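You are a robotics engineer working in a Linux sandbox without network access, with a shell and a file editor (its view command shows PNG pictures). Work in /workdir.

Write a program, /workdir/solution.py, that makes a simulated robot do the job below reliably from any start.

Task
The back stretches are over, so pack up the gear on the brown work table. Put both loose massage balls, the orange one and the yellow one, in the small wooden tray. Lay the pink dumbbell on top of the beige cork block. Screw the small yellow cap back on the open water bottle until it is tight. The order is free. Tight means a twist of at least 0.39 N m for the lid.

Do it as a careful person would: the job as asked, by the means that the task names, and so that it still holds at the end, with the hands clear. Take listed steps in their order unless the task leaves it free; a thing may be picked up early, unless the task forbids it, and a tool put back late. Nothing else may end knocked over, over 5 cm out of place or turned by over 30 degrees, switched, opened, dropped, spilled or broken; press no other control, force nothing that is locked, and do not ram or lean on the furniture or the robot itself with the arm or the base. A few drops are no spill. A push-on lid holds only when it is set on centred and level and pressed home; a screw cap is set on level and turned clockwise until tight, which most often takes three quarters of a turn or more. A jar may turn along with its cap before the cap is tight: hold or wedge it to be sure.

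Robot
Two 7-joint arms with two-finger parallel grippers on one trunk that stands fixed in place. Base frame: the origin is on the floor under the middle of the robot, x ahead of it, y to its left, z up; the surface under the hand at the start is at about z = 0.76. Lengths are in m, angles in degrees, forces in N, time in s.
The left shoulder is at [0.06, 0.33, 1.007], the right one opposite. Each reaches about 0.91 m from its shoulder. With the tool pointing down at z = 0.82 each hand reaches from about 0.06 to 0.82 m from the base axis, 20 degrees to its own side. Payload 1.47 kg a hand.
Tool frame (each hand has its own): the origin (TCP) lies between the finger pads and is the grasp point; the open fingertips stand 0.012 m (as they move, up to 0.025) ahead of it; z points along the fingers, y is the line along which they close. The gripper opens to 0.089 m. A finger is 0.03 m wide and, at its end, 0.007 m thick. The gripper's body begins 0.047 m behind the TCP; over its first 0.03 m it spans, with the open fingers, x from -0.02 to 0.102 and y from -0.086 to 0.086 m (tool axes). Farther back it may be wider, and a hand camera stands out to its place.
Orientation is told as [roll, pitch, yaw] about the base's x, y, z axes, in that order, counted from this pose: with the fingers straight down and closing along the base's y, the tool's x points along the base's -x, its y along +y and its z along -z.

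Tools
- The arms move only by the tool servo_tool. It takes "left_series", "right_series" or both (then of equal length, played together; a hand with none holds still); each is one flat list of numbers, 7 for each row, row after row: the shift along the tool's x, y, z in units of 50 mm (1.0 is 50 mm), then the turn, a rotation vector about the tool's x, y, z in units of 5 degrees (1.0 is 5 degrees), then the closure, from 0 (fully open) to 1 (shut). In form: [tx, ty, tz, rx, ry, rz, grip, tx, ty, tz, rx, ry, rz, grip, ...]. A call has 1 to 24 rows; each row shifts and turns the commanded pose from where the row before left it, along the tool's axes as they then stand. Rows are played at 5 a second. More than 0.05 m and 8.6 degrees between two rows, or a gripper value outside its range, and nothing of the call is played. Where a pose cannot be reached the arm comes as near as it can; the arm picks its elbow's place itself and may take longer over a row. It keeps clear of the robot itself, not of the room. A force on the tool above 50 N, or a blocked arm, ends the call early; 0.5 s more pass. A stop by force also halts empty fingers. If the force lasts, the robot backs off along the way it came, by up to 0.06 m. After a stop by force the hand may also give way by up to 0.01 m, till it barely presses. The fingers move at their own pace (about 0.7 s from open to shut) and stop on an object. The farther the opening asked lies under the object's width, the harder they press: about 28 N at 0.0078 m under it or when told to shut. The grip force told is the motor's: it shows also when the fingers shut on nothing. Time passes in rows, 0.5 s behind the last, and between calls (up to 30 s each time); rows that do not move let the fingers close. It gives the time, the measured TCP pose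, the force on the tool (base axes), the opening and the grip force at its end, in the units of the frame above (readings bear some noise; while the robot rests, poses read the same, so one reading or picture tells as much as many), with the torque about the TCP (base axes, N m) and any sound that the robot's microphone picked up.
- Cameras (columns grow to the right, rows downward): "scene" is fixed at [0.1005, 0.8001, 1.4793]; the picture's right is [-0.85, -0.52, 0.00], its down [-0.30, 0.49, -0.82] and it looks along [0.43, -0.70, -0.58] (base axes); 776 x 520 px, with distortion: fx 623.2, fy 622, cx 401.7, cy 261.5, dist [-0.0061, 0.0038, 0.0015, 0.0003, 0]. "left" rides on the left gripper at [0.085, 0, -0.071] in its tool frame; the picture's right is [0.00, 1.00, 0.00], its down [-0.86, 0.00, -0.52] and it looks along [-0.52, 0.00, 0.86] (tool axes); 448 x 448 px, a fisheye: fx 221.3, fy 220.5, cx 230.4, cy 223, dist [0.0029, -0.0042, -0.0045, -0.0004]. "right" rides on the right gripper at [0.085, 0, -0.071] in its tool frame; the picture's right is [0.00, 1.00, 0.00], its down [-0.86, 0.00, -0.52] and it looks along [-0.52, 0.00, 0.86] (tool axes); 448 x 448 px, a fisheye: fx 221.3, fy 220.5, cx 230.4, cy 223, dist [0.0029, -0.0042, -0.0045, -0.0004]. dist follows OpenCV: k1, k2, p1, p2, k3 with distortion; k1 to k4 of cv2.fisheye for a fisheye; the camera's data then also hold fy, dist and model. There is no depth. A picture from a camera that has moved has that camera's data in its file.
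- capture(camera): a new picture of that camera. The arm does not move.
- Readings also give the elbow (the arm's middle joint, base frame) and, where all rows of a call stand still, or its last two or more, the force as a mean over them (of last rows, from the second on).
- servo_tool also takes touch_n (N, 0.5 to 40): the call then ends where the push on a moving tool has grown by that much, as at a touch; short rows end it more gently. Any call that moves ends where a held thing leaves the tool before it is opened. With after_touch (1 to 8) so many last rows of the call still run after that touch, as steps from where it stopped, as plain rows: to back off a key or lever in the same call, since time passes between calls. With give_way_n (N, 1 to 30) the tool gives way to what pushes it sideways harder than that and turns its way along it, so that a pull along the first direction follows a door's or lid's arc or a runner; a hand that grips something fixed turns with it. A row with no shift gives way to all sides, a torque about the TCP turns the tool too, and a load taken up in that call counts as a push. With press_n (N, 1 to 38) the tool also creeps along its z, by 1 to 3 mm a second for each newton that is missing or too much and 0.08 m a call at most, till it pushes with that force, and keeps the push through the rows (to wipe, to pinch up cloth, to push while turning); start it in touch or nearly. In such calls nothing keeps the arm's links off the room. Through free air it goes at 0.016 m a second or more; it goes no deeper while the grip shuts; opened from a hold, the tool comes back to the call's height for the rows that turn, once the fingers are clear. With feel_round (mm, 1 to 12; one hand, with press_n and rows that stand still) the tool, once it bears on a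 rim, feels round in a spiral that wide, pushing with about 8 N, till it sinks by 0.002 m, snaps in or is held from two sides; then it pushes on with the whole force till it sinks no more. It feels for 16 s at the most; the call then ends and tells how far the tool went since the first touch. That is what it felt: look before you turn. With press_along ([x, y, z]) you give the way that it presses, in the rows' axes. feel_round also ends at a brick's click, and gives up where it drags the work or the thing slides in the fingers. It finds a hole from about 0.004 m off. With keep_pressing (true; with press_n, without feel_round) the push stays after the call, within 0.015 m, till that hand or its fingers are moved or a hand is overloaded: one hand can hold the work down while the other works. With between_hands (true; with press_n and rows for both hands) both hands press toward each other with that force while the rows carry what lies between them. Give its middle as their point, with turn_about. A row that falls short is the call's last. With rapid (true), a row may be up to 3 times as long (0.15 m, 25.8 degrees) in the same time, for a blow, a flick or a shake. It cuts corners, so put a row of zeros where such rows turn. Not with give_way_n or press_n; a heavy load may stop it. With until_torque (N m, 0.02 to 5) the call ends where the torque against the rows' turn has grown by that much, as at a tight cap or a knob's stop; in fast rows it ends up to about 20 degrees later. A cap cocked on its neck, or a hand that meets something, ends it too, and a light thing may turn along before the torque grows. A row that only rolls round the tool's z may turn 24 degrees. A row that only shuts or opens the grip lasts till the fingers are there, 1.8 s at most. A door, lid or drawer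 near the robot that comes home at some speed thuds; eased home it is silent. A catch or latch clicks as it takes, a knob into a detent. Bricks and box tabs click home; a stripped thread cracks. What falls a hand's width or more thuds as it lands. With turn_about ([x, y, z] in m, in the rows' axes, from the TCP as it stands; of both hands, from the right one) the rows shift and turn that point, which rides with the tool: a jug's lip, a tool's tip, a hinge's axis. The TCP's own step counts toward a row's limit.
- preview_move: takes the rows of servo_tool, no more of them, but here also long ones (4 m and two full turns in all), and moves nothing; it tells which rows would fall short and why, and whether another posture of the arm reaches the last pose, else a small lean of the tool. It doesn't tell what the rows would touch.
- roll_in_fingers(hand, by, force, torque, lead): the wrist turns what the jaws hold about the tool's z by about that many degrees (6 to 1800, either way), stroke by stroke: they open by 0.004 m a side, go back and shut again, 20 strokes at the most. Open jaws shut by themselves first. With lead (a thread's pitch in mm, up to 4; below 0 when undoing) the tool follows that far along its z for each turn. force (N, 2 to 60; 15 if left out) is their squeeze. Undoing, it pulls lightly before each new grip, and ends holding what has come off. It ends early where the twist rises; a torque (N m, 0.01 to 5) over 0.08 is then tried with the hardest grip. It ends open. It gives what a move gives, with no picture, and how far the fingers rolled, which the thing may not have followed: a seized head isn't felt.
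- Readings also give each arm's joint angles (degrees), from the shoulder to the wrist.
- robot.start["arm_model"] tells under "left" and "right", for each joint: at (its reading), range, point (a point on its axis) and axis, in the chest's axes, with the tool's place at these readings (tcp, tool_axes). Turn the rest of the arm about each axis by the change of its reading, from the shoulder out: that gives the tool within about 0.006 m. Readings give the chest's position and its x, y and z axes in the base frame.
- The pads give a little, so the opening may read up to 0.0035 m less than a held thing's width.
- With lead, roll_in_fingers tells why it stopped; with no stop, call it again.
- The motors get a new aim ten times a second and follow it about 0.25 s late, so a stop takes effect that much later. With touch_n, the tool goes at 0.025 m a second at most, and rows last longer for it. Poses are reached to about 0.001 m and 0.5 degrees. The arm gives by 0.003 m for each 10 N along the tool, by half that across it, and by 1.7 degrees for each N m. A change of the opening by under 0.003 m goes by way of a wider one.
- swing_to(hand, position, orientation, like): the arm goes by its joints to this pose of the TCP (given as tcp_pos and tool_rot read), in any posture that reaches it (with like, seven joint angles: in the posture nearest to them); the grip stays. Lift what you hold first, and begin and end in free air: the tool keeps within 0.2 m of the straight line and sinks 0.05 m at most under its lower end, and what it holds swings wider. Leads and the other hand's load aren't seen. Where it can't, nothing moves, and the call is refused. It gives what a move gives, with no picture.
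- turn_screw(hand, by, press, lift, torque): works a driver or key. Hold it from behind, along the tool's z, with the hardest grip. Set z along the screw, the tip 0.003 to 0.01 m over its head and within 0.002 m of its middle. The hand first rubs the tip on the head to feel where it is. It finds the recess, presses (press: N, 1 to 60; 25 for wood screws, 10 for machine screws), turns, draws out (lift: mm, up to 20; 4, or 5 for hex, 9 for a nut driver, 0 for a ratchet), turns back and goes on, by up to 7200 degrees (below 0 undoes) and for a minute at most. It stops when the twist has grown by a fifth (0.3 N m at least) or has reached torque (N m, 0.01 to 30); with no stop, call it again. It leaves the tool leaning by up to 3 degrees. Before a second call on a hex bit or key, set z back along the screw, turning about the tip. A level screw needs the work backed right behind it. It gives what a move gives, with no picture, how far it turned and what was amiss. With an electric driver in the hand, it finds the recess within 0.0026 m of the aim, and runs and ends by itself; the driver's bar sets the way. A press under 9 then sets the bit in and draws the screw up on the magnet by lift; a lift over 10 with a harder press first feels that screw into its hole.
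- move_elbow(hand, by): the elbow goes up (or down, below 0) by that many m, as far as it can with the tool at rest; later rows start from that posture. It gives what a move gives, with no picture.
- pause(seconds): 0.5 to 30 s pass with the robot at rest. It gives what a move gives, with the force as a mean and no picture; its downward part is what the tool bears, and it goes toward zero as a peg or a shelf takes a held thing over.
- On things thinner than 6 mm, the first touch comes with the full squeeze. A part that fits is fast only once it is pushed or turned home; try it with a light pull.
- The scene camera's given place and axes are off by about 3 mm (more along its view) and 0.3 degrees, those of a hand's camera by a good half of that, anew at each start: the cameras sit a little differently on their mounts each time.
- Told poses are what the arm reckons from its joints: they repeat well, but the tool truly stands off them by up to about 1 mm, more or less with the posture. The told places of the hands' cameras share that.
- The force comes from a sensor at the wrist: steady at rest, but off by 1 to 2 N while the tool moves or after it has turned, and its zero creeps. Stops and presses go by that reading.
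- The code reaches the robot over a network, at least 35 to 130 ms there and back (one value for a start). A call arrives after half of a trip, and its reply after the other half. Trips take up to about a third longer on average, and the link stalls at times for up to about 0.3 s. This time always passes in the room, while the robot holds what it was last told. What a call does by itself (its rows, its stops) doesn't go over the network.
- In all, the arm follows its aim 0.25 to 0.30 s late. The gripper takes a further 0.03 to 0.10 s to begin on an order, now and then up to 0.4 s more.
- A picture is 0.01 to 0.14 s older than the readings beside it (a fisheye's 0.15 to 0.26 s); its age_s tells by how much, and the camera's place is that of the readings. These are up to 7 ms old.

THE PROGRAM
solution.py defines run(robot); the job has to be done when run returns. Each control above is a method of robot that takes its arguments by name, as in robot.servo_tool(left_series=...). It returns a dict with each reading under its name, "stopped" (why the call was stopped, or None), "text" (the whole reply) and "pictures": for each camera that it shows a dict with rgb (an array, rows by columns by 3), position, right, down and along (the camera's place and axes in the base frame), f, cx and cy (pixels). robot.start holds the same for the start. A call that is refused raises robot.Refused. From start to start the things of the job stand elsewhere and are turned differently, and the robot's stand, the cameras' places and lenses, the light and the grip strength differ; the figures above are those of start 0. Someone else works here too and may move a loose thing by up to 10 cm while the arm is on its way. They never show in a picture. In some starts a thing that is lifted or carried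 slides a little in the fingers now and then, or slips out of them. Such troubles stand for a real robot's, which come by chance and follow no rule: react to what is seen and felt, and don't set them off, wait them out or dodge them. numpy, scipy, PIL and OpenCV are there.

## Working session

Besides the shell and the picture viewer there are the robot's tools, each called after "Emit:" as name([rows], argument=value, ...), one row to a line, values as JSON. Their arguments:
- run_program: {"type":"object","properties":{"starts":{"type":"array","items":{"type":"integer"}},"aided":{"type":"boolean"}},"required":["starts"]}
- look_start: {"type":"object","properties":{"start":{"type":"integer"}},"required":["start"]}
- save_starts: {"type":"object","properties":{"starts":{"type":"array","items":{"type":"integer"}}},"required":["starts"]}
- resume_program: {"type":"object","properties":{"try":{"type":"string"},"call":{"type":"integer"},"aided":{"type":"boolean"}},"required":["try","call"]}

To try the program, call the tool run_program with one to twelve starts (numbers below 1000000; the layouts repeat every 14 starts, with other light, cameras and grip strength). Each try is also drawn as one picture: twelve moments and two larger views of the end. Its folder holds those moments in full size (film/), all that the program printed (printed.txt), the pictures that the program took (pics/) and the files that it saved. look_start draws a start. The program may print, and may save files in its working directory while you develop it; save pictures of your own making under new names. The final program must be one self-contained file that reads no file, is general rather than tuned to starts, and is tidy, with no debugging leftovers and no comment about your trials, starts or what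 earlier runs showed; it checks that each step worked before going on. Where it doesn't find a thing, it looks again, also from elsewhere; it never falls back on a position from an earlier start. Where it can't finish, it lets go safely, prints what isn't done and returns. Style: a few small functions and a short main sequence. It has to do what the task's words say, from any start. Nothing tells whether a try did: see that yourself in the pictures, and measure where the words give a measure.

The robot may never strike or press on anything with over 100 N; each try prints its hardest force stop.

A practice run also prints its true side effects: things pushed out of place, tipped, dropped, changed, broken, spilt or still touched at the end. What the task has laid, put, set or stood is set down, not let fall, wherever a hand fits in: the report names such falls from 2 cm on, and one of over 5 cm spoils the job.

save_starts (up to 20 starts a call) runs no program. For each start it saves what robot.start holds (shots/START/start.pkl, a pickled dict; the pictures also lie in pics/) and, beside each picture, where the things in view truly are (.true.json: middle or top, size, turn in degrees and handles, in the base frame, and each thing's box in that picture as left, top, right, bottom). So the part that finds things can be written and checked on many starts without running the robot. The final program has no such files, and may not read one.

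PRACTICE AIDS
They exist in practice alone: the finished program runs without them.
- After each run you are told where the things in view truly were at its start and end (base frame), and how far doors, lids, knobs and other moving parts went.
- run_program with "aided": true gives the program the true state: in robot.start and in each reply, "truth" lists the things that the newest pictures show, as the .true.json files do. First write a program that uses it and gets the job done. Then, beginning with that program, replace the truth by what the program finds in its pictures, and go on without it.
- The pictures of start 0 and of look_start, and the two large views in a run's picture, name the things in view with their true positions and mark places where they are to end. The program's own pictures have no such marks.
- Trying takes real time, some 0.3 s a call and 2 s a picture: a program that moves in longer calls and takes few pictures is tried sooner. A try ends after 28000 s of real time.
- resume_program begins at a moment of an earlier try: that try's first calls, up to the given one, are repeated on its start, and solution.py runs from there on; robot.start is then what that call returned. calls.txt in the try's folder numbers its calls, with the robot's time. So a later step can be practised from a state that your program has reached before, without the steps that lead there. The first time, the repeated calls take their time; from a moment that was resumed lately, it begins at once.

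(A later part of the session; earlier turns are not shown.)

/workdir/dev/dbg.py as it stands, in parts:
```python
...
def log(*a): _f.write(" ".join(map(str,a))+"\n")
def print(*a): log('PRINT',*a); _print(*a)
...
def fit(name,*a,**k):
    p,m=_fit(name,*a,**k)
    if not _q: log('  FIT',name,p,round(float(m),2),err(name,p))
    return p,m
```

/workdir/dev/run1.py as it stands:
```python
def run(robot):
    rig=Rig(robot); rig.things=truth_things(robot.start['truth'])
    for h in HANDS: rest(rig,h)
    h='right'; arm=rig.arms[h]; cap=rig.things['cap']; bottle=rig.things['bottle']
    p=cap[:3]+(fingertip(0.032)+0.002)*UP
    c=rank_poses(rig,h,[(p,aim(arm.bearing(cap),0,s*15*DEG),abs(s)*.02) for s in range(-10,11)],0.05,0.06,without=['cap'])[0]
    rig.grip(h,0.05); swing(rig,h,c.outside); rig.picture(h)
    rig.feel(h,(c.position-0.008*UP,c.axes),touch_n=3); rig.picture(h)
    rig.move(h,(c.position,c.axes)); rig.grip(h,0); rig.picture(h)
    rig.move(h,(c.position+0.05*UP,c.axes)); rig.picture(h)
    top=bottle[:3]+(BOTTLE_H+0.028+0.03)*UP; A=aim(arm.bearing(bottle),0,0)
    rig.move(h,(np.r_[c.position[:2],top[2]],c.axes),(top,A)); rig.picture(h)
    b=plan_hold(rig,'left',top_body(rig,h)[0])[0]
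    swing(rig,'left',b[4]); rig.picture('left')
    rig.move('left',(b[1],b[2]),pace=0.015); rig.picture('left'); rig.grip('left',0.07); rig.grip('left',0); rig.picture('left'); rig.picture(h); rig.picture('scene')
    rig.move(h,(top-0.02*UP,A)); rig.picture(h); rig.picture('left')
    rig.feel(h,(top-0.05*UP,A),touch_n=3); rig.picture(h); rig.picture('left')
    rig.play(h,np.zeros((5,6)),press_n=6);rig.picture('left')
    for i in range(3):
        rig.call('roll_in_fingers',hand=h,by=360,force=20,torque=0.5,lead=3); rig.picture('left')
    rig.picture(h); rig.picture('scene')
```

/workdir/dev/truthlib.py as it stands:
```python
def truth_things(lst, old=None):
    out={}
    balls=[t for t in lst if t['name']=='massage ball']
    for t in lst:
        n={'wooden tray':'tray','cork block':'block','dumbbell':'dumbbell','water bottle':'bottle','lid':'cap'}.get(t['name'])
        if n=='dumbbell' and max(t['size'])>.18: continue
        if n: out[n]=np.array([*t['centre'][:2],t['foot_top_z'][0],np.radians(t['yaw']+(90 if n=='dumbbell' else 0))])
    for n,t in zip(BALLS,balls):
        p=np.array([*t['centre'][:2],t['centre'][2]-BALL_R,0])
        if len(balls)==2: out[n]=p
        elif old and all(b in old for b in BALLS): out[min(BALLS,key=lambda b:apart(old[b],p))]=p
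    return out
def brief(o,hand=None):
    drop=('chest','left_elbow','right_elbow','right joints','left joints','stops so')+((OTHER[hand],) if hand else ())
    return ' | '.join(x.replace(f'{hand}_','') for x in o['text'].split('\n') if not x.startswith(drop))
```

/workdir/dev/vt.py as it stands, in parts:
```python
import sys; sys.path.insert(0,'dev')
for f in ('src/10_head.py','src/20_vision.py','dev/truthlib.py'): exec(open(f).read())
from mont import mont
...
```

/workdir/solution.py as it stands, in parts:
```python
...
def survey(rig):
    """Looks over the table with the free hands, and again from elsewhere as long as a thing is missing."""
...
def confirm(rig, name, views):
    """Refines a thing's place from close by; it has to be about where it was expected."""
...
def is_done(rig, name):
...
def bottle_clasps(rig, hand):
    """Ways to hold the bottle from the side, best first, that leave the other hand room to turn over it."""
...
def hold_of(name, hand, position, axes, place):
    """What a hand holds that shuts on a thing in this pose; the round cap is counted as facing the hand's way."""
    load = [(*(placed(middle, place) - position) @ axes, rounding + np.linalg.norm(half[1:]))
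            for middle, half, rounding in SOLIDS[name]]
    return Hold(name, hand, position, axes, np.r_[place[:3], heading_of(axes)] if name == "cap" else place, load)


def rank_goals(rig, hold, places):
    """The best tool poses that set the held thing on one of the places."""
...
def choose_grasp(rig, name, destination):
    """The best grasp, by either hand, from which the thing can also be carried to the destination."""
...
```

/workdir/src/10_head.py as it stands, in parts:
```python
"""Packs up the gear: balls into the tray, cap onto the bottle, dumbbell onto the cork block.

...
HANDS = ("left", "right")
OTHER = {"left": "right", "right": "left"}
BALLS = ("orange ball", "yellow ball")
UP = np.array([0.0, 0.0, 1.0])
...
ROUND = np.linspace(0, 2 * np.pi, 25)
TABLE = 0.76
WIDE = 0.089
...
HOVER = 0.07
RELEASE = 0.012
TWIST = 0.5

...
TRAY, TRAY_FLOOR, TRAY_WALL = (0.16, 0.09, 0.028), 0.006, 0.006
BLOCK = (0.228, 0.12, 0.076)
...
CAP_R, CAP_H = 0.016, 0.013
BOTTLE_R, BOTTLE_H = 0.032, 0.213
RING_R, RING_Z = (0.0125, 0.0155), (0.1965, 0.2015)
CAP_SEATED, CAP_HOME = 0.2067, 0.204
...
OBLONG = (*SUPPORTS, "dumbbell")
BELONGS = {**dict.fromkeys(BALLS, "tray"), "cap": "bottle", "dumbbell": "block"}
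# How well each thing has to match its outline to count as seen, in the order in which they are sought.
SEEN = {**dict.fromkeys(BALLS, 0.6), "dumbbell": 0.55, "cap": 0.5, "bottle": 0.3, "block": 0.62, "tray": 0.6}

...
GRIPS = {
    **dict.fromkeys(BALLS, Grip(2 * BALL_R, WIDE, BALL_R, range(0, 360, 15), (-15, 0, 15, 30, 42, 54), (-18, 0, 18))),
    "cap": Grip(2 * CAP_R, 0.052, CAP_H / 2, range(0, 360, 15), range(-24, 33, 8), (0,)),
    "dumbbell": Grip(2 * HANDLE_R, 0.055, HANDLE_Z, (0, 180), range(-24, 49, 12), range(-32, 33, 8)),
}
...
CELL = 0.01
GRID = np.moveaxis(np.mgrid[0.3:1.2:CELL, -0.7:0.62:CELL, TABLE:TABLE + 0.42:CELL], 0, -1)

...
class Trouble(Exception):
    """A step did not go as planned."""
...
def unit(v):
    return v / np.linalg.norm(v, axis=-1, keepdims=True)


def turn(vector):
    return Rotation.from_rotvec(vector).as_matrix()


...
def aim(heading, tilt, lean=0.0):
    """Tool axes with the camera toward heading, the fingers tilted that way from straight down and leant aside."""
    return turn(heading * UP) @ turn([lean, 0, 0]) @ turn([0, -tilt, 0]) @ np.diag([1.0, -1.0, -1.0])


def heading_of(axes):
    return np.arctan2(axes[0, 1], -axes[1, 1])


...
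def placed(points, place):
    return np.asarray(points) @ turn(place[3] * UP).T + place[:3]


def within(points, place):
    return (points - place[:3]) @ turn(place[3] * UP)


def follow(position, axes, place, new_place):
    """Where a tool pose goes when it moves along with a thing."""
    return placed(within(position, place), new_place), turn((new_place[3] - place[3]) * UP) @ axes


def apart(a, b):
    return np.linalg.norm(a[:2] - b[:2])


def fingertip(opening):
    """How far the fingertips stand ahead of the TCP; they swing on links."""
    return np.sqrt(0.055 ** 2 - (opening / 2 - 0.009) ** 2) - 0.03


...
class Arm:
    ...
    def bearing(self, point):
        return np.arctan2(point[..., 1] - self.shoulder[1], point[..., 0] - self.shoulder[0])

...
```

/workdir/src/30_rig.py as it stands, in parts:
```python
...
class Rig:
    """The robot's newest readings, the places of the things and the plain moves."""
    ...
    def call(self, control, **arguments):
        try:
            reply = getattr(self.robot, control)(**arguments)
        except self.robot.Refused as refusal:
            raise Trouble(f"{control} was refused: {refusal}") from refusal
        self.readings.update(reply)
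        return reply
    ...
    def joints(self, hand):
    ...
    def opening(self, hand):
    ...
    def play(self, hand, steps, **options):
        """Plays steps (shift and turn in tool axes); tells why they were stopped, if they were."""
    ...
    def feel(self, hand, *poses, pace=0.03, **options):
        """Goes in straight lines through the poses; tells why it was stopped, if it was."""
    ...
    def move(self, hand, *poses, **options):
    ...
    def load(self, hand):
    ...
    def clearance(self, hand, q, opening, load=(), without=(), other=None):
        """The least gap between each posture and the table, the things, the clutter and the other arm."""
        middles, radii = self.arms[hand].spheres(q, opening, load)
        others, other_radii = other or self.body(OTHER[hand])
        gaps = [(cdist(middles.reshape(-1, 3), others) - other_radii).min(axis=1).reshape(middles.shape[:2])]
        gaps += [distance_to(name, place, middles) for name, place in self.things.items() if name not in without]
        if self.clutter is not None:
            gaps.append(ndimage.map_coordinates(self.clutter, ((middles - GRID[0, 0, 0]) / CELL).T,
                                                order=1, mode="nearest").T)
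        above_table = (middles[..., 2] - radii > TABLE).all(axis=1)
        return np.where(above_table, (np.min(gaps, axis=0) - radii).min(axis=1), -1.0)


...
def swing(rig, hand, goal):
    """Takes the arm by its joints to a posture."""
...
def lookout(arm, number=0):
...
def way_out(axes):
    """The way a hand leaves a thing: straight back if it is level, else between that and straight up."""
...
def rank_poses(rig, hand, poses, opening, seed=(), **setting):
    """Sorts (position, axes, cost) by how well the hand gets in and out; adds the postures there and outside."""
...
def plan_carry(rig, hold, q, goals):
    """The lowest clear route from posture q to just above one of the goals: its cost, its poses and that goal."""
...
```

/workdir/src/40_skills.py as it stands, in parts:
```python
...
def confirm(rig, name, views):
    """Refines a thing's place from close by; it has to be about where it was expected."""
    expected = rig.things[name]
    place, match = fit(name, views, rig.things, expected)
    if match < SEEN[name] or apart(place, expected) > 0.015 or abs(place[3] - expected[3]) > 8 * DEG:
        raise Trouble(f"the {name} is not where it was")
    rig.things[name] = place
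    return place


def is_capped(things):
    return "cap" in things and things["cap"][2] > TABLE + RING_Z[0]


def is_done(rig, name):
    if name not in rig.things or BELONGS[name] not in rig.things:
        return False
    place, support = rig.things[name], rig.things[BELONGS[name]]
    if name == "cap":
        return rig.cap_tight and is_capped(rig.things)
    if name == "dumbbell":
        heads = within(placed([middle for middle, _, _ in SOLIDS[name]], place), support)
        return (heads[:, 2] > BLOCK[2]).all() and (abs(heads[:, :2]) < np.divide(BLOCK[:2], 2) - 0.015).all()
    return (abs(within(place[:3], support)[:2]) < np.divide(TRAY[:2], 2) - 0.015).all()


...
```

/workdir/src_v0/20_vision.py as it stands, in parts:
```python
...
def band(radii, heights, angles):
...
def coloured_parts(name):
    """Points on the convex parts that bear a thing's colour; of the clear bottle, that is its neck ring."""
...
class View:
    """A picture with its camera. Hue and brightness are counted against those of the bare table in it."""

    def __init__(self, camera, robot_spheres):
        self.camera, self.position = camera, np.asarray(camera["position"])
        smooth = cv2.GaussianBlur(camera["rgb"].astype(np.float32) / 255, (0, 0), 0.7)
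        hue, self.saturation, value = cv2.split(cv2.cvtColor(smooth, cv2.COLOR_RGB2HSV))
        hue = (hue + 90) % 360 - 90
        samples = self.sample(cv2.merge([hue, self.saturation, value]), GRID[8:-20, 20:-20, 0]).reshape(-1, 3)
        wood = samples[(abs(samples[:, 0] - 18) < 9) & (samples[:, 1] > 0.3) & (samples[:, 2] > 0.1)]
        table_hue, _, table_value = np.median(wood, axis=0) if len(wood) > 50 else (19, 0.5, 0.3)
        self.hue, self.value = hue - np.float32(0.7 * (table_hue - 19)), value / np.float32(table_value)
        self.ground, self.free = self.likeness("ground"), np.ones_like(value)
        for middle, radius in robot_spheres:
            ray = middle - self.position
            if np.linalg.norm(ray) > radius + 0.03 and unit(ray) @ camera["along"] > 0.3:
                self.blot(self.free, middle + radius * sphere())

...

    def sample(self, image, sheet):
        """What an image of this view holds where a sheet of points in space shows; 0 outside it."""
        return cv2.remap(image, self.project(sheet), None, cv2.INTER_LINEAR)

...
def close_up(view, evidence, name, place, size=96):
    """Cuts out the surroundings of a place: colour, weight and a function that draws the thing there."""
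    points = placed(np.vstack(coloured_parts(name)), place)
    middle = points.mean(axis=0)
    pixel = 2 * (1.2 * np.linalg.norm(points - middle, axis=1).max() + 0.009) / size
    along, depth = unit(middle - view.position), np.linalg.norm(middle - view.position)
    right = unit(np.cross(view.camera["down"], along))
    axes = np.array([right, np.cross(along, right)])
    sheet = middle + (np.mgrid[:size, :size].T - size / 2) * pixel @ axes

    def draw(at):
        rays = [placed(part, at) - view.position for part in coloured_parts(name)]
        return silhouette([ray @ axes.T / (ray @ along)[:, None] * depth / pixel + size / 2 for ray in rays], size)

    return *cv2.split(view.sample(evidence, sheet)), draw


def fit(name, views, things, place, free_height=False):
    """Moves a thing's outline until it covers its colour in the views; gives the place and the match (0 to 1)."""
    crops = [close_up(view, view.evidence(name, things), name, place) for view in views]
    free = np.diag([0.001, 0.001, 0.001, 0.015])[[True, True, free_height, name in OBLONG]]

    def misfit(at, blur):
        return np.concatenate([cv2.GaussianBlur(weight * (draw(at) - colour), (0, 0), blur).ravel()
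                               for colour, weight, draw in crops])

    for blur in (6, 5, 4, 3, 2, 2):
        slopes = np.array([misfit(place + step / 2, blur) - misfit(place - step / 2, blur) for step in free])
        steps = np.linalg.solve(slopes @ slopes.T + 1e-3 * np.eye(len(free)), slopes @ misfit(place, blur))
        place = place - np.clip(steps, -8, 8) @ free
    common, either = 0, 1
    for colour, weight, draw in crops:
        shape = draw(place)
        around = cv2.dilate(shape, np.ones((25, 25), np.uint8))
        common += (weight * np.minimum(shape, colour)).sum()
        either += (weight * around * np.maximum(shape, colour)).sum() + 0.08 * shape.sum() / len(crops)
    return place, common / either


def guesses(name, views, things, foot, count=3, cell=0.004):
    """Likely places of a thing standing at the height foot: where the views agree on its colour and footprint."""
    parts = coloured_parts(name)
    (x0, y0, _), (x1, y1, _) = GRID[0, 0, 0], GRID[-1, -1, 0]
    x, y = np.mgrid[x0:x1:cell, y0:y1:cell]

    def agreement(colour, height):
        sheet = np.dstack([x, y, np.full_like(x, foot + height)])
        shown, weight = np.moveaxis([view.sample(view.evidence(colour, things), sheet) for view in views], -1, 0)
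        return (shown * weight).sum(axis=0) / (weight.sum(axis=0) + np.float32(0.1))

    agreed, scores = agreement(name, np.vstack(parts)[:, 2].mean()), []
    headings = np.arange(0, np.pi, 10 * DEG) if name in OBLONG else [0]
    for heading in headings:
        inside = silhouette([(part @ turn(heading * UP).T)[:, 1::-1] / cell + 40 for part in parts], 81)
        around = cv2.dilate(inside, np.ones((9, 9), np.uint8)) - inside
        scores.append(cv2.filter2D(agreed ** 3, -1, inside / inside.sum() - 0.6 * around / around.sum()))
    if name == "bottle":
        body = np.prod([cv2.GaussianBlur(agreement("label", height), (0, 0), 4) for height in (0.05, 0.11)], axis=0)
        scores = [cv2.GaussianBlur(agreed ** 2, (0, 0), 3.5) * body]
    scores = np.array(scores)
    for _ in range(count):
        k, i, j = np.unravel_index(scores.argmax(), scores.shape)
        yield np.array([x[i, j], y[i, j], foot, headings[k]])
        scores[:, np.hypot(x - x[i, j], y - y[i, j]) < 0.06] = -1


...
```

View /workdir/dev/m.png

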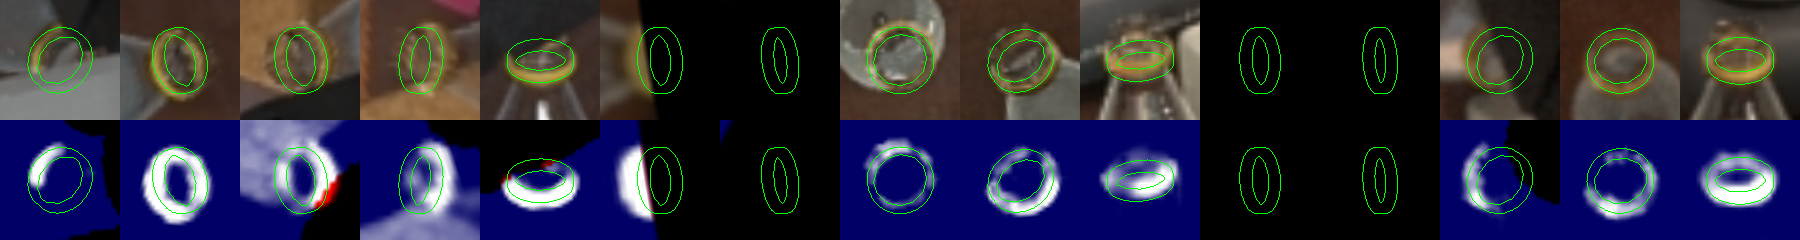

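```bash
cd /workdir; python3 - <<'E'
p='src/20_vision.py'; s=open(p).read()
s=s.replace('''    """A picture with its camera. Hue and brightness are counted against those of the bare table in it."""''','''    """A picture with its camera. Colours are counted against that of the bare table in it."""''')
s=s.replace("hue, self.saturation, value = cv2.split","hue, saturation, value = cv2.split").replace("cv2.merge([hue, self.saturation, value])","cv2.merge([hue, saturation, value])")
s=s.replace("table_hue, _, table_value =","table_hue, table_saturation, table_value =")
s=s.replace('''        self.ground, self.free =''','''        self.saturation = 1 - (1 - saturation) * np.float32((0.5 / (1 - table_saturation)) ** 0.7)
        self.ground, self.free =''')
s=s.replace('''def fit(name, views, things, place, free_height=False):''','''def fit(name, views, things, place, directions=np.eye(3)[:2]):''')
s=s.replace('''    free = np.diag([0.001, 0.001, 0.001, 0.015])[[True, True, free_height, name in OBLONG]]
''','''    free = np.array([[*0.001 * direction, 0] for direction in directions] + [[0, 0, 0, 0.015]] * (name in OBLONG))
''')
s=s.replace('''    along, depth = unit(middle - view.position), np.linalg.norm(middle - view.position)
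    right = unit(np.cross(view.camera["down"], along))
    axes = np.array([right, np.cross(along, right)])
''','''    along, depth, axes = unit(middle - view.position), np.linalg.norm(middle - view.position), view.across(middle)
''')
s=s.replace('''    def sample(self, image, sheet):''','''    def across(self, point):
        """The directions to the right and downward, square to the line of sight to a point."""
        along = unit(point - self.position)
        right = unit(np.cross(self.camera["down"], along))
        return np.array([right, np.cross(along, right)])

    def sample(self, image, sheet):''')
s=s.replace('''def guesses(name''','''def triangulate(name, views, things, place):
    """A thing's place, height included, where the lines of sight to it meet; and the poorest match."""
    lines, offsets, matches = [], [], []
    for view in views:
        across = view.across(placed(np.vstack(coloured_parts(name)), place).mean(axis=0))
        seen, match = fit(name, [view], things, fit(name, [view], things, place, across)[0], across)
        lines += list(across)
        offsets += list(across @ seen[:3])
        matches.append(match)
    return np.r_[np.linalg.lstsq(lines, offsets)[0], place[3]], min(matches)


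def guesses(name''')
open(p,'w').write(s)
p='src/10_head.py'; s=open(p).read()
s=s.replace("TABLE + 0.42:CELL","TABLE + 0.2:CELL").replace('"bottle": 0.3, "block"','"bottle": 0.24, "block"')
open(p,'w').write(s)
p='src/30_rig.py'; s=open(p).read()
s=s.replace('''            gaps.append(ndimage.map_coordinates(self.clutter, ((middles - GRID[0, 0, 0]) / CELL).T,
                                                order=1, mode="nearest").T)''','''            mapped = ndimage.map_coordinates(self.clutter, (middles - GRID[0, 0, 0]).T / CELL, order=1, mode="nearest")
            gaps.append(mapped.T + np.maximum(middles[..., 2] - GRID[0, 0, -1, 2], 0))''')
open(p,'w').write(s)
E
cat > src/50_actions.py <<'E'


# ---------------------------------------------------------------- picking and placing

def pick_up(rig, name, grasp):
    hand, grip, expected = grasp.hand, GRIPS[name], rig.things[name]
    rig.grip(hand, grip.opening)
    swing(rig, hand, grasp.outside)
    for back in (HOVER / 2, 0):
        place = confirm(rig, name, [rig.view(hand)])
        position, axes = follow(grasp.position, grasp.axes, expected, place)
        rig.move(hand, (position + back * way_out(axes), axes), touch_n=TOUCH)
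    if abs(rig.grip(hand, 0) - grip.width + 0.002) > 0.006:
        rig.grip(hand, grip.opening)
        raise Trouble(f"the {hand} hand missed the {name}")
    rig.hold = hold_of(name, hand, *rig.pose(hand), place)


def check_hold(rig):
    if rig.hold and rig.opening(rig.hold.hand) < 0.008:
        name, rig.hold = rig.hold.name, None
        raise Trouble(f"the {name} slipped out of the fingers")


def carry(rig, destination):
    """Brings the held thing to just above its destination; gives the tool pose that sets it down."""
    name, hand = rig.hold[:2]
    goals = rank_goals(rig, rig.hold, destination(rig, hand, name))
    cost, poses, goal = plan_carry(rig, rig.hold, rig.joints(hand), goals) if goals else (np.inf, None, None)
    if np.isinf(cost):
        raise Trouble(f"there is no clear way for the {name}")
    rig.move(hand, *poses)
    check_hold(rig)
    return goal.position, goal.axes


def set_down(rig, position, axes):
    """Lowers the held thing until it bears, lets go and backs away."""
    name, hand = rig.hold[:2]
    if not rig.feel(hand, (position + 0.03 * UP, axes), (position - 0.015 * UP, axes),
                    touch_n=TOUCH + 6 * (name == "dumbbell")):
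        raise Trouble(f"the {name} found nothing to rest on")
    check_hold(rig)
    if rig.pose(hand)[0][2] > position[2] + 0.025:
        raise Trouble(f"something is in the way of the {name}")
    rig.hold = None
    withdraw(rig, hand)


def withdraw(rig, hand):
    """Frees a hand of whatever it touches and takes it to its resting place."""
    if rig.closure[hand] == 1:
        rig.grip(hand, rig.opening(hand) + RELEASE)
    position, axes = rig.pose(hand)
    if position[2] < TABLE + 0.3:
        rig.feel(hand, (position + HOVER * way_out(axes), axes), pace=0.02)
    swing(rig, hand, lookout(rig.arms[hand]))


def put_away(rig):
    """Takes the held ball or dumbbell to the tray or block, with a last look at that from above."""
    name, hand = rig.hold[:2]
    expected = rig.things[BELONGS[name]]
    pose = carry(rig, proper_places)
    set_down(rig, *follow(*pose, expected, confirm(rig, BELONGS[name], [rig.view(hand)])))


def draw_tray_nearer(rig):
    """Hooks the tray's near wall with shut fingers and slides it a little, to bring both its ends into reach."""
    expected = rig.things["tray"]
    hand = min(HANDS, key=lambda hand: apart(rig.arms[hand].shoulder, expected))
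    arm = rig.arms[hand]
    wall = max(np.vstack([np.eye(3)[:2], -np.eye(3)[:2]]), key=lambda normal: normal @ within(arm.shoulder, expected))
    tip = placed(wall * (np.divide(TRAY, 2) - 0.032) + 0.024 * UP, expected)
    poses = [(tip - fingertip(0) * axes[:, 2], axes, tilt)
             for tilt in np.radians([30, 36, 42, 48]) for axes in [aim(arm.bearing(tip), tilt)]]
    hooks = rank_poses(rig, hand, poses, 0.0, without=["tray"])
    if not hooks:
        raise Trouble("the tray is out of reach")
    rig.grip(hand, 0.001)
    swing(rig, hand, hooks[0].outside)
    place = confirm(rig, "tray", [rig.view(hand)])
    position, axes = follow(hooks[0].position, hooks[0].axes, expected, place)
    rig.move(hand, (position + 0.02 * UP, axes), (position, axes), touch_n=TOUCH)
    rig.tray_drawn, inward = True, turn(place[3] * UP) @ wall
    rig.move(hand, (position + 0.042 * inward, axes), (position + 0.037 * inward + 0.025 * UP, axes), touch_n=10)
    withdraw(rig, hand)


# ---------------------------------------------------------------- the cap

def clasp_bottle(rig, hand):
    """Takes hold of the bottle's body so that it cannot turn or tip."""
    clasps, expected = bottle_clasps(rig, hand), rig.things["bottle"]
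    if not clasps:
        raise Trouble(f"the {hand} hand cannot reach round the bottle")
    rig.grip(hand, WIDE)
    swing(rig, hand, clasps[0].outside)
    place = confirm(rig, "bottle", [rig.view(OTHER[hand], mask_robot=False)])
    rig.move(hand, follow(clasps[0].position, clasps[0].axes, expected, place), pace=0.01)
    rig.grip(hand, 2 * BOTTLE_R + 0.006)
    if abs(rig.grip(hand, 0) - 2 * BOTTLE_R) > 0.01:
        raise Trouble(f"the {hand} hand missed the bottle")


def cap_offset(rig, cap):
    """Where both hands' cameras see the cap, counted from the bottle's foot; their own errors cancel out in that."""
    views = [rig.view(hand, mask_robot=False) for hand in HANDS]
    cap, cap_match = triangulate("cap", views, {}, cap)
    bottle, ring_match = triangulate("bottle", views, {"cap": cap}, rig.things["bottle"])
    if cap_match < SEEN["cap"] or ring_match < SEEN["bottle"]:
        raise Trouble("the cap is not to be seen over the neck")
    return (cap - bottle)[:3]


def held_place(rig):
    position, axes = rig.pose(rig.hold.hand)
    return np.r_[position + axes @ rig.hold.load[0][:3], 0]


def seat_cap(rig):
    """Centres the held cap over the neck and lowers it, feeling round a little if it stops on the rim."""
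    hand = rig.hold.hand
    for miss in [np.zeros(3), *band([0.003], [0], ROUND[:-1:4])]:
        above, axes = rig.pose(hand)
        seated = above - cap_offset(rig, held_place(rig)) + CAP_SEATED * UP + miss
        rig.move(hand, (seated + 0.013 * UP, axes), pace=0.01)
        rig.feel(hand, (seated + 0.01 * UP, axes), (seated - 0.008 * UP, axes), pace=0.003, touch_n=TOUCH)
        check_hold(rig)
        if rig.pose(hand)[0][2] < seated[2] + 0.002:
            rig.play(hand, np.zeros((5, 6)), press_n=6)
            return
        rig.move(hand, (above, axes), pace=0.01)
    raise Trouble("the cap does not go over the neck")


def tighten_cap(rig, hand):
    """Turns the cap until the twist is reached."""
    for _ in range(3):
        reply = rig.call("roll_in_fingers", hand=hand, by=360, force=20, torque=TWIST, lead=3)
        if "rose to the torque" in reply["text"]:
            return
    raise Trouble("the cap does not get tight")


def screw_on_cap(rig):
    hand = rig.hold.hand
    carry(rig, proper_places)
    rig.things["cap"] = held_place(rig)
    confirm(rig, "bottle", [rig.view(hand, mask_robot=False)])
    clasp_bottle(rig, OTHER[hand])
    seat_cap(rig)
    rig.things["cap"], rig.hold = held_place(rig), None
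    rig.grip(hand, 2 * CAP_R + RELEASE)
    rig.move(hand, (rig.things["cap"][:3] + 0.0265 * UP, aim(heading_of(rig.pose(hand)[1]), 0)))
    rig.view(OTHER[hand])
    tighten_cap(rig, hand)
    rig.view(OTHER[hand])
    rig.cap_tight = True
    withdraw(rig, hand)
    rig.grip(OTHER[hand], WIDE)
    withdraw(rig, OTHER[hand])


# ---------------------------------------------------------------- the job

def work_on(rig, name):
    """Takes the next step toward getting a thing where it belongs."""
    for needed in [BELONGS[name]] + [name] * (not rig.hold):
        if needed not in rig.things:
            raise Trouble(f"the {needed} is not to be seen")
    if not rig.hold:
        if name in BALLS and not rig.tray_drawn and min(apart(arm.shoulder, rig.things["tray"]) for arm in rig.arms.values()) > 0.85:
            return draw_tray_nearer(rig)
        grasp = choose_grasp(rig, name, proper_places)
        if not grasp:
            grasp = choose_grasp(rig, name, spare_places)
            if not grasp:
                raise Trouble(f"the {name} is out of reach")
            pick_up(rig, name, grasp)
            return set_down(rig, *carry(rig, spare_places))
        pick_up(rig, name, grasp)
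    return screw_on_cap(rig) if name == "cap" else put_away(rig)


def recover(rig):
    """Notes whether a thing is still held and takes the empty hands out of the way."""
    with suppress(Trouble):
        rig.call("pause", seconds=1)
        check_hold(rig)
    for hand in sorted(HANDS, key=lambda hand: -rig.pose(hand)[0][2]):
        if not rig.load(hand):
            with suppress(Trouble):
                withdraw(rig, hand)


def run(robot):
    rig = Rig(robot)
    tries = dict.fromkeys(BELONGS, TRIES)
    survey(rig)
    while waiting := [name for name in BELONGS if tries[name] > 0 and not is_done(rig, name)]:
        name = rig.hold.name if rig.hold else waiting[0]
        tries[name] -= 1
        try:
            work_on(rig, name)
        except Trouble as trouble:
            print(f"Trouble with the {name}: {trouble}")
            recover(rig)
        survey(rig)
        if tries[name] < -1: break
    undone = [name for name in BELONGS if not is_done(rig, name)]
    print(f"Not done: {', '.join(undone)}" if undone else "The gear is packed up.")
E
sed -i 's/^TWIST = 0.5/TOUCH = 4\nTWIST = 0.5\nTRIES = 3/' src/10_head.py
cat > dev/mk.sh <<'E'
cd /workdir; cat src/*.py dev/truthlib.py dev/dbg.py $1 > solution.py
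E
sh dev/mk.sh; python3 dev/vt.py
```

```text
4 yellow ball (np.float64(9.842897366602779), 0, np.float32(0.87948185), np.float32(0.22373325)) [ 0.77 -0.34  0.76  0.  ]
5 bottle (np.float64(583.1064688252559), 0, np.float32(0.28027606), np.float32(0.18902601)) [ 0.64 -0.51  0.76  0.  ]
10 bottle (np.float64(406.2400224418748), 0, np.float32(0.39610094), np.float32(0.30986238)) [ 0.97 -0.48  0.76  0.  ]
11 bottle (np.float64(294.44670524601213), 0, np.float32(0.22300543), np.float32(0.21497525)) [ 0.64 -0.63  0.76  0.  ]
14 yellow ball (np.float64(17.849763376424225), 0, np.float32(0.8165186), np.float32(0.2788506)) [ 0.88 -0.24  0.76  0.  ]
14 tray (np.float64(15.23409767915048), np.float64(0.6993944638005982), np.float32(0.85383445), 0) [ 0.89 -0.04  0.76  1.6 ]
17 yellow ball (np.float64(18.8777866703766), 0, np.float32(0.7791281), np.float32(0.2546033)) [ 0.67 -0.39  0.76  0.  ]
29 dumbbell (np.float64(10.030383959966342), np.float64(0.314436520731572), np.float32(0.747367), 0) [0.8  0.28 0.76 3.08]
31 bottle (np.float64(609.2860086049096), 0, np.float32(0.3119779), np.float32(0.30615216)) [ 0.76 -0.52  0.76  0.  ]
36 bottle (np.float64(491.8946206166808), 0, np.float32(0.4944664), np.float32(0.40489438)) [ 0.63 -0.42  0.76  0.  ]
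38 yellow ball (np.float64(10.893692732195651), 0, np.float32(0.7680782), np.float32(0.2773921)) [ 0.83 -0.3   0.76  0.  ]
38 dumbbell (np.float64(10.012811672808724), np.float64(0.4776261690605753), np.float32(0.7420775), 0) [0.78 0.25 0.76 2.91]
orange ball [0.65 0.98 2.77 4.5  6.18] [0. 0. 0. 0. 0.] [0.71 0.75 0.81 0.86 0.87] [0.37 0.43 0.47 0.58 0.68]
yellow ball [ 0.23  1.31  3.52  8.52 18.88] [0. 0. 0. 0. 0.] [0.73 0.78 0.82 0.88 0.88] [0.18 0.21 0.24 0.27 0.28]
dumbbell [ 0.73  1.55  3.8   8.36 10.03] [0.02 0.1  0.36 0.83 1.84] [0.73 0.75 0.79 0.83 0.83] [0.   0.   0.   0.   0.56]
block [0.5  0.72 2.4  5.47 8.73] [0.02 0.04 0.39 1.03 1.64] [0.8  0.82 0.88 0.92 0.93] [0.   0.   0.   0.5  0.55]
tray [ 0.33  1.12  2.83  6.08 15.23] [0.03 0.08 0.57 1.39 2.45] [0.74 0.83 0.87 0.9  0.92] [0.   0.   0.   0.05 0.51]
bottle [  0.32   1.     2.42 305.63 609.29] [0. 0. 0. 0. 0.] [0.22 0.31 0.4  0.48 0.51] [0.12 0.18 0.26 0.31 0.4 ]
cap [0.81 1.19 2.48 3.79 6.05] [0. 0. 0. 0. 0.] [0.52 0.62 0.74 0.8  0.82] [0.09 0.18 0.25 0.32 0.38]
1.4521431922912598
```

Emit:
run_program(starts=[1,0], aided=true)

```text
start 1: the program crashed; ended at 67 s after 45 calls; force stops 0; side effects: none; picture: runs/012_start1/film.png
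truly, at the start (base frame, m): massage ball middle [0.543, -0.137, 0.791], turned 10.0 degrees; wooden tray middle [0.822, -0.168, 0.774], turned -60.0 degrees; massage ball middle [0.444, -0.289, 0.791], turned 7.0 degrees; dumbbell middle [0.806, 0.277, 0.785], turned -94.0 degrees; cork block middle [0.51, 0.219, 0.798], turned -45.0 degrees; water bottle middle [0.406, -0.105, 0.866], turned 35.0 degrees; lid middle [0.52, -0.27, 0.766], turned -90.0 degrees
truly, at the end (base frame, m): massage ball middle [0.842, -0.204, 0.797], turned 11.0 degrees; wooden tray middle [0.825, -0.175, 0.774], turned -61.0 degrees; massage ball middle [0.444, -0.289, 0.791], turned 7.0 degrees; dumbbell middle [0.806, 0.277, 0.785], turned -94.0 degrees; cork block middle [0.51, 0.219, 0.798], turned -45.0 degrees; water bottle middle [0.406, -0.105, 0.866], turned 35.0 degrees; timer dial middle [0.453, -0.478, 0.843], turned to 0.0 degrees (shut 0.0, open 240.0); timer start button middle [0.383, -0.478, 0.83], slid to -0.0 (shut 0.0, open 0.002); hold timer middle [0.42, -0.48, 0.795], turned 180.0 degrees; massager power button middle [0.48, -0.63, 0.821], slid to -0.0 (shut 0.0, open 0.002); lid middle [0.52, -0.27, 0.766], turned -90.0 degrees; right massage head middle [0.413, -0.675, 0.832], turned to 0.0 degrees (shut 0.0, open 360.0); left massage head middle [0.541, -0.675, 0.832], turned to -0.0 degrees (shut 0.0, open 360.0)
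truly, parts that move: timer dial turns from 0 (shut) to 240 (open) degrees: 0 at the start, 0 to 0 on the way, 0 at the end; timer start button slides from 0 (shut) to 2 (open) mm: -0 at the start, -0 to -0 on the way, -0 at the end; massager power button slides from 0 (shut) to 2 (open) mm: -0 at the start, -0 to -0 on the way, -0 at the end; right massage head turns from 0 (shut) to 360 (open) degrees: 0 at the start, 0 to 0 on the way, 0 at the end; left massage head turns from 0 (shut) to 360 (open) degrees: -0 at the start, -0 to -0 on the way, -0 at the end
Traceback (most recent call last):
  File "solution.py", line 1027, in run
    survey(rig)
    ~~~~~~^^^^^
  File "solution.py", line 683, in survey
    things = identify(rig, views)
  File "solution.py", line 666, in identify
    feet += [TABLE + CAP_HOME] * (name == "cap" and is_capped(rig.things))
            ~~~~~~~~~~~~~~~~~~~^~~~~~~~~~~~~~~~~~~~~~~~~~~~~~~~~~~~~~~~~~~
TypeError: can't multiply sequence by non-int of type 'numpy.bool'

start 0: the program crashed; ended at 57 s after 38 calls; force stops 0; side effects: none; picture: runs/012_start0/film.png
truly, at the start (base frame, m): massage ball middle [0.437, 0.127, 0.791], turned 27.0 degrees; wooden tray middle [0.89, -0.028, 0.774], turned -89.0 degrees; massage ball middle [0.869, -0.224, 0.791], turned 93.0 degrees; dumbbell middle [0.701, 0.261, 0.785], turned 45.0 degrees; cork block middle [0.508, 0.328, 0.798], turned 95.0 degrees; water bottle middle [0.55, 0.086, 0.866], turned -107.0 degrees; lid middle [0.52, -0.17, 0.766], turned -90.0 degrees; timer dial middle [0.453, -0.378, 0.843], turned to 0.0 degrees (shut 0.0, open 240.0); timer start button middle [0.383, -0.378, 0.83], slid to -0.0 (shut 0.0, open 0.002); hold timer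 middle [0.42, -0.38, 0.795], turned -180.0 degrees
truly, at the end (base frame, m): massage ball middle [0.437, 0.127, 0.791], turned 27.0 degrees; wooden tray middle [0.848, -0.029, 0.774], turned -89.0 degrees; massage ball middle [0.869, -0.224, 0.791], turned 93.0 degrees; dumbbell middle [0.701, 0.261, 0.785], turned 45.0 degrees; cork block middle [0.508, 0.328, 0.798], turned 95.0 degrees; water bottle middle [0.55, 0.086, 0.866], turned -107.0 degrees; timer dial middle [0.453, -0.378, 0.843], turned to 0.0 degrees (shut 0.0, open 240.0); timer start button middle [0.383, -0.378, 0.83], slid to -0.0 (shut 0.0, open 0.002); hold timer middle [0.42, -0.38, 0.795], turned -180.0 degrees; massager power button middle [0.48, -0.53, 0.821], slid to -0.0 (shut 0.0, open 0.002); right massage head middle [0.413, -0.575, 0.832], turned to 0.0 degrees (shut 0.0, open 360.0); left massage head middle [0.541, -0.575, 0.832], turned to -0.0 degrees (shut 0.0, open 360.0); back massager middle [0.48, -0.57, 0.79], turned 180.0 degrees
truly, parts that move: timer dial turns from 0 (shut) to 240 (open) degrees: 0 at the start, 0 to 0 on the way, 0 at the end; timer start button slides from 0 (shut) to 2 (open) mm: -0 at the start, -0 to -0 on the way, -0 at the end; massager power button slides from 0 (shut) to 2 (open) mm: -0 at the start, -0 to -0 on the way, -0 at the end; right massage head turns from 0 (shut) to 360 (open) degrees: 0 at the start, 0 to 0 on the way, 0 at the end; left massage head turns from 0 (shut) to 360 (open) degrees: -0 at the start, -0 to -0 on the way, -0 at the end
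Traceback (most recent call last):
  File "solution.py", line 1027, in run
    survey(rig)
    ~~~~~~^^^^^
  File "solution.py", line 683, in survey
    things = identify(rig, views)
  File "solution.py", line 666, in identify
    feet += [TABLE + CAP_HOME] * (name == "cap" and is_capped(rig.things))
            ~~~~~~~~~~~~~~~~~~~^~~~~~~~~~~~~~~~~~~~~~~~~~~~~~~~~~~~~~~~~~~
TypeError: can't multiply sequence by non-int of type 'numpy.bool'
```

```bash
cd /workdir; cat > dev/lg.sh <<'E'
# usage: lg.sh run from to
awk -v a=${2:-0} -v b=${3:-9999} '$1+0>0{n=$1} n>=a&&n<=b' /workdir/runs/$1/log.txt | grep -v capture | sed 's/ | joint angles: [^|]*//; s/ | finger_force: / F/; s/ | grip_width: / w/; s/ | tcp_pos://; s/ | tool_rot://; s/ | ft_force:/ f/; s/ | wrist_torque:/ t/; s/servo_tool/sv/; s/time: /@/; s/{} //; s/the force on the tool changed by as much as was asked/TOUCH/; s/, /,/g' | tr -s ' ' | cut -c1-330
E
sh dev/lg.sh 012_start1 14; sh dev/lg.sh 012_start0 15 25
```

```text
 FIND orange ball [ 0.5462 -0.1354 0.76 0. ] 0.81 err [3.2 1.6 0.5] 0.0
 FIND yellow ball [ 0.4484 -0.2857 0.76 0. ] 0.82 err [4.4 3.3 0.5] 0.0
 FIND dumbbell [ 0.8101 0.2817 0.76 -0.0758] 0.78 err [4.1 4.7 0. ] -0.3
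 FIND cap [ 0.5226 -0.267 0.76 0. ] 0.76 err [2.6 3. 0. ] -0.0
 FIND bottle [ 0.4114 -0.1042 0.76 0. ] 0.47 err [5.4 0.8 0. ] -0.0
 FIND block [0.514 0.2242 0.76 2.3516] 0.87 err [4. 5.2 0. ] -0.3
 FIND tray [ 0.8245 -0.1639 0.76 2.0924] 0.91 err [2.5 4.1 0. ] -0.1
15 sv right 2 @24.8 [0.4199,-0.3999,1.1602] [0.0,25.8,-168.6] f [-0.6,0.4,-0.5] | mean force: [-0.49,0.35,-0.4] t [-0.04,-0.11,0.0] w0.0888 F0.2
16 swing_to right 0 @27.6 [0.546,-0.1361,0.8665] [0.0,-0.1,-164.9] f [-0.6,0.1,-0.6] t [0.0,-0.11,0.04] w0.0888 F0.0
 FIT orange ball [ 0.5448 -0.1366 0.76 0. ] 0.86 err [1.8 0.4 0.5] 0.0
19 sv right {'touch_n': 4} 2 @31.5 [0.5448,-0.1354,0.8314] [0.0,-0.1,-164.9] f [-0.2,-0.3,0.3] t [0.03,-0.02,0.01] w0.0888 F0.0
 FIT orange ball [ 0.5449 -0.1371 0.76 0. ] 0.86 err [ 1.9 -0.1 0.5] 0.0
22 sv right {'touch_n': 4} 2 @34.7 [0.5453,-0.1377,0.7964] [-0.1,0.3,-165.4] f [0.2,0.0,0.2] t [0.0,0.03,-0.01] w0.0888 F0.1
23 sv right 2 @36.1 [0.5451,-0.1373,0.7968] [-0.2,0.3,-165.4] f [0.1,0.2,0.2] | mean force: [0.11,0.04,0.3] t [-0.01,-0.01,0.01] w0.0627 F27.0
24 sv right 16 @40.4 [0.8412,-0.1962,0.8593] [0.1,30.0,-165.0] f [0.1,0.2,-1.1] t [-0.03,0.05,-0.02] w0.0627 F26.9
 FIT tray [ 0.8237 -0.1675 0.76 2.0996] 0.64 err [1.7 0.5 0. ] 0.3
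27 sv right {'touch_n': 4} 3 @44.8 [0.8401,-0.2002,0.8031] [0.1,30.0,-164.5] f [0.2,0.4,0.6] t [0.02,-0.05,-0.01] w0.0627 F27.5| stopped in row 3 (right hand): TOUCH; the commanded pose now lies on the row's line,as far along as the tool got
28 sv right 2 @46.0 [0.8402,-0.2002,0.8027] [0.1,29.9,-164.5] f [-0.8,0.7,0.0] | mean force: [-0.54,0.64,0.24] t [0.02,0.0,-0.01] w0.0744 F0.0
29 sv right 4 @47.6 [0.8231,-0.2057,0.8701] [0.1,30.0,-164.5] f [0.1,0.3,-0.4] t [-0.04,-0.02,-0.02] w0.0744 F0.1
30 swing_to right 0 @49.3 [0.6647,-0.357,1.0905] [2.0,27.1,-167.1] f [0.1,0.1,0.0] t [-0.02,0.0,-0.01] w0.0744 F0.0
31 swing_to right 0 @51.0 [0.4197,-0.4005,1.1596] [0.0,25.8,-168.5] f [-0.2,-0.1,0.1] t [0.01,-0.01,0.01] w0.0744 F0.0
32 swing_to left 0 @53.6 [0.6791,0.2212,1.1592] [0.3,40.1,-179.7] f [-0.8,-1.3,1.2] t [0.18,0.0,0.01] w0.0888 F0.1
35 swing_to left 0 @57.5 [0.4206,0.3995,1.1597] [0.0,26.0,168.7] f [-0.7,-1.6,1.4] t [0.27,-0.04,0.01] w0.0888 F0.0
38 swing_to right 0 @61.3 [0.6793,-0.2215,1.1602] [-0.1,40.0,179.9] f [0.1,0.2,-0.2] t [-0.03,-0.01,-0.02] w0.0744 F0.1
41 swing_to right 0 @65.1 [0.4203,-0.4003,1.1602] [0.1,25.6,-168.7] f [0.1,-0.5,-0.1] t [0.07,-0.01,0.04] w0.0744 F0.2
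 FIND orange ball [ 0.845 -0.2008 0.76 0. ] 0.78 err [ 3. 3.2 -5.5] 0.0
 FIND yellow ball [ 0.4486 -0.286 0.76 0. ] 0.83 err [4.6 3. 0.5] 0.0
 FIND dumbbell [ 0.8099 0.2815 0.76 -0.0727] 0.78 err [3.9 4.5 0. ] -0.2
15 sv right 2 @23.9 [0.42,-0.4001,1.1599] [0.0,25.7,-168.7] f [2.3,-6.1,3.5] | mean force: [2.47,-6.13,3.55] t [0.73,0.58,0.45] w0.0 F22.6
16 swing_to right 0 @26.0 [0.7132,-0.3084,1.0957] [3.5,35.3,-166.0] f [2.3,-5.9,3.8] t [0.64,0.64,0.56] w0.0 F22.5
17 swing_to right 0 @27.8 [0.8354,-0.0412,0.8652] [0.3,48.1,-159.4] f [2.6,-5.0,3.7] t [0.32,0.68,0.66] w0.0 F23.1
 FIT tray [ 0.8918 -0.0237 0.76 1.5759] 0.85 err [1.8 4.3 0. ] -0.7
20 sv right {'touch_n': 4} 3 @32.5 [0.8617,-0.0303,0.8003] [-0.5,47.9,-160.0] f [0.3,-0.1,1.1] t [-0.01,0.03,0.01] w0.0 F22.6
21 sv right {'touch_n': 10} 3 @35.9 [0.8252,-0.0305,0.8246] [0.2,48.0,-158.9] f [0.2,0.4,0.1] t [-0.04,0.02,-0.04] w0.0 F23.0
22 sv right 4 @37.4 [0.7977,-0.0409,0.8876] [0.2,47.9,-158.9] f [0.0,0.2,-0.3] t [-0.01,-0.02,-0.02] w0.0 F22.7
23 swing_to right 0 @40.0 [0.6868,-0.3023,1.0915] [3.1,35.5,-165.9] f [0.0,-0.6,0.0] t [0.08,0.02,0.05] w0.0 F22.3
24 swing_to right 0 @41.7 [0.4193,-0.3995,1.1601] [-0.2,26.0,-168.8] f [-0.1,-0.8,0.6] t [0.11,0.02,0.04] w0.0 F22.5
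25 swing_to left 0 @44.5 [0.6796,0.2212,1.1597] [-0.2,40.1,-179.9] f [-1.4,-0.9,0.1] t [0.05,-0.08,0.11] w0.0887 F0.1
```

View /workdir/runs/012_start1/film.png

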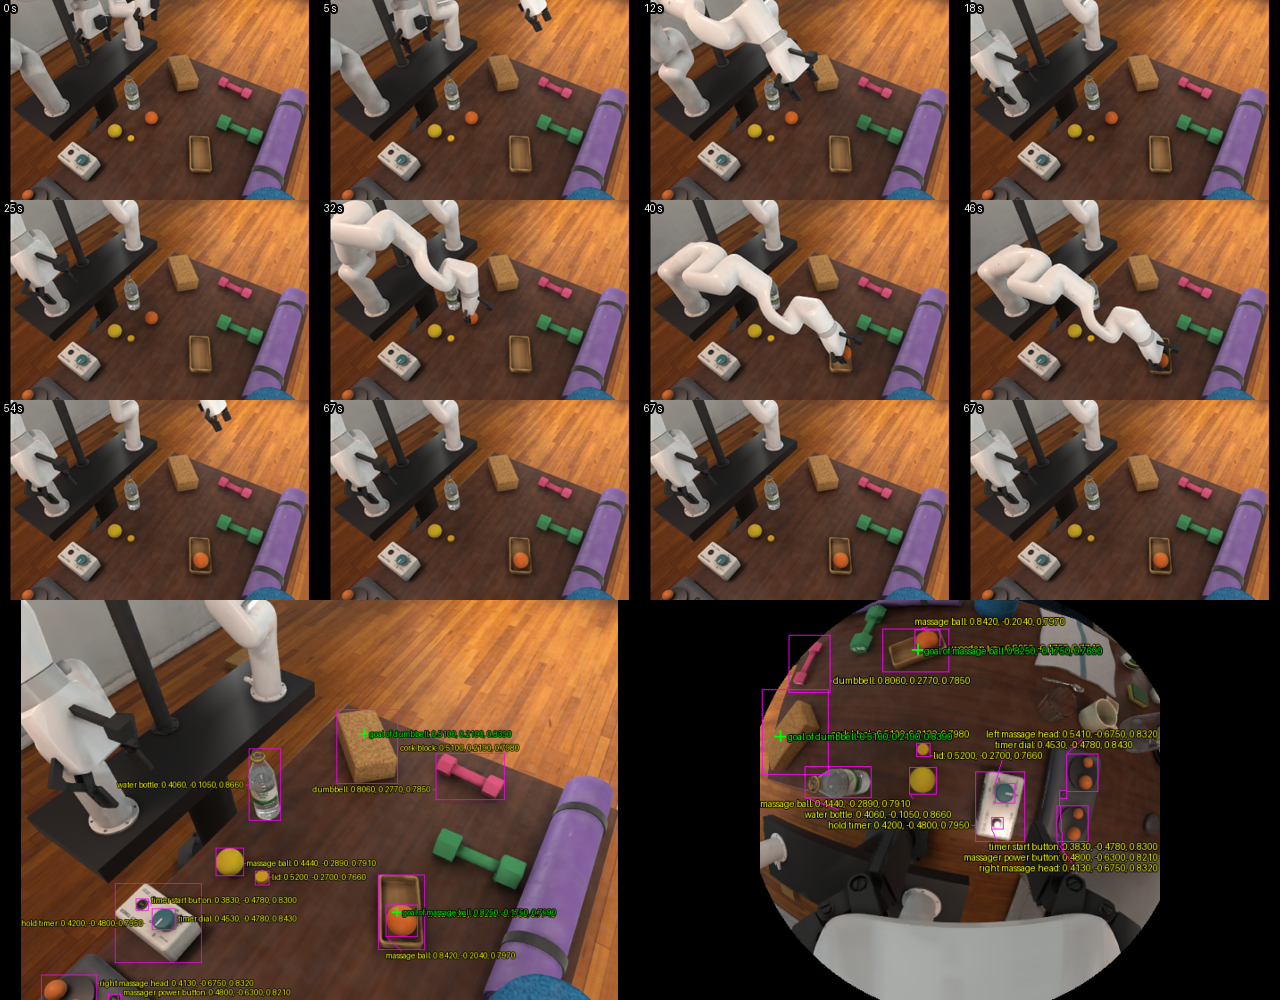

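```bash
cd /workdir; python3 - <<'E'
p='src/40_skills.py'; s=open(p).read()
s=s.replace('''return "cap" in things and things["cap"][2] > TABLE + RING_Z[0]''','''return "cap" in things and bool(things["cap"][2] > TABLE + RING_Z[0])''')
s=s.replace("if match < SEEN[name] or apart","if match < 0.7 * SEEN[name] or apart")
open(p,'w').write(s)
p='src/50_actions.py'; s=open(p).read()
s=s.replace('''            recover(rig)
        survey(rig)
        if tries[name] < -1: break
''','''            recover(rig)
            survey(rig)
        if tries[name] < -1: break
    survey(rig)
''')
s=s.replace('''    rig.hold = None
    withdraw(rig, hand)


def withdraw(rig, hand):
    """Frees a hand of whatever it touches and takes it to its resting place."""''','''    rig.things[name], rig.hold = held_place(rig), None
    withdraw(rig, hand, name, *["tray"] * (name in BALLS and is_done(rig, name)))


def withdraw(rig, hand, *touched):
    """Frees a hand, has it look whether the things that it touched stay put, and takes it to its resting place."""''')
s=s.replace('''pace=0.02)
    swing(rig, hand, lookout''','''pace=0.02)
    views = touched and [rig.view(hand)]
    for name in touched:
        confirm(rig, name, views)
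    swing(rig, hand, lookout''')
s=s.replace('''touch_n=10)
    withdraw(rig, hand)''','''touch_n=10)
    rig.things["tray"] = place + [*0.04 * inward, 0]
    withdraw(rig, hand, "tray")''')
s=s.replace('''def held_place(rig):
    position, axes = rig.pose(rig.hold.hand)
    return np.r_[position + axes @ rig.hold.load[0][:3], 0]


''','')
s=s.replace('''def check_hold(rig):''','''def held_place(rig):
    """Where the held thing is, unless it has slid in the fingers."""
    hold = rig.hold
    (position, axes), middle = rig.pose(hold.hand), GRIPS[hold.name].height * UP
    foot = position + axes @ hold.axes.T @ (hold.place[:3] + middle - hold.position) - middle
    return np.r_[foot, hold.place[3] + heading_of(axes) - heading_of(hold.axes)]


def check_hold(rig):''')
open(p,'w').write(s)
p='src/40_skills.py'; s=open(p).read()
s=s.replace('''        return (heads[:, 2] > BLOCK[2]).all() and (abs(heads[:, :2]) < np.divide(BLOCK[:2], 2) - 0.015).all()
    return (abs(within(place[:3], support)[:2]) < np.divide(TRAY[:2], 2) - 0.015).all()''','''        return all(z > BLOCK[2] and abs(x) < BLOCK[0] / 2 - 0.015 and abs(y) < BLOCK[1] / 2 - 0.015 for x, y, z in heads)
    return all(abs(within(place[:3], support)) < (TRAY[0] / 2 - 0.015, TRAY[1] / 2 - 0.015, TRAY[2]))''')
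open(p,'w').write(s)
E
sed -i 's/^RELEASE = 0.012/RELEASE = 0.009/' src/10_head.py; sh dev/mk.sh
```

```text
(no output)
```

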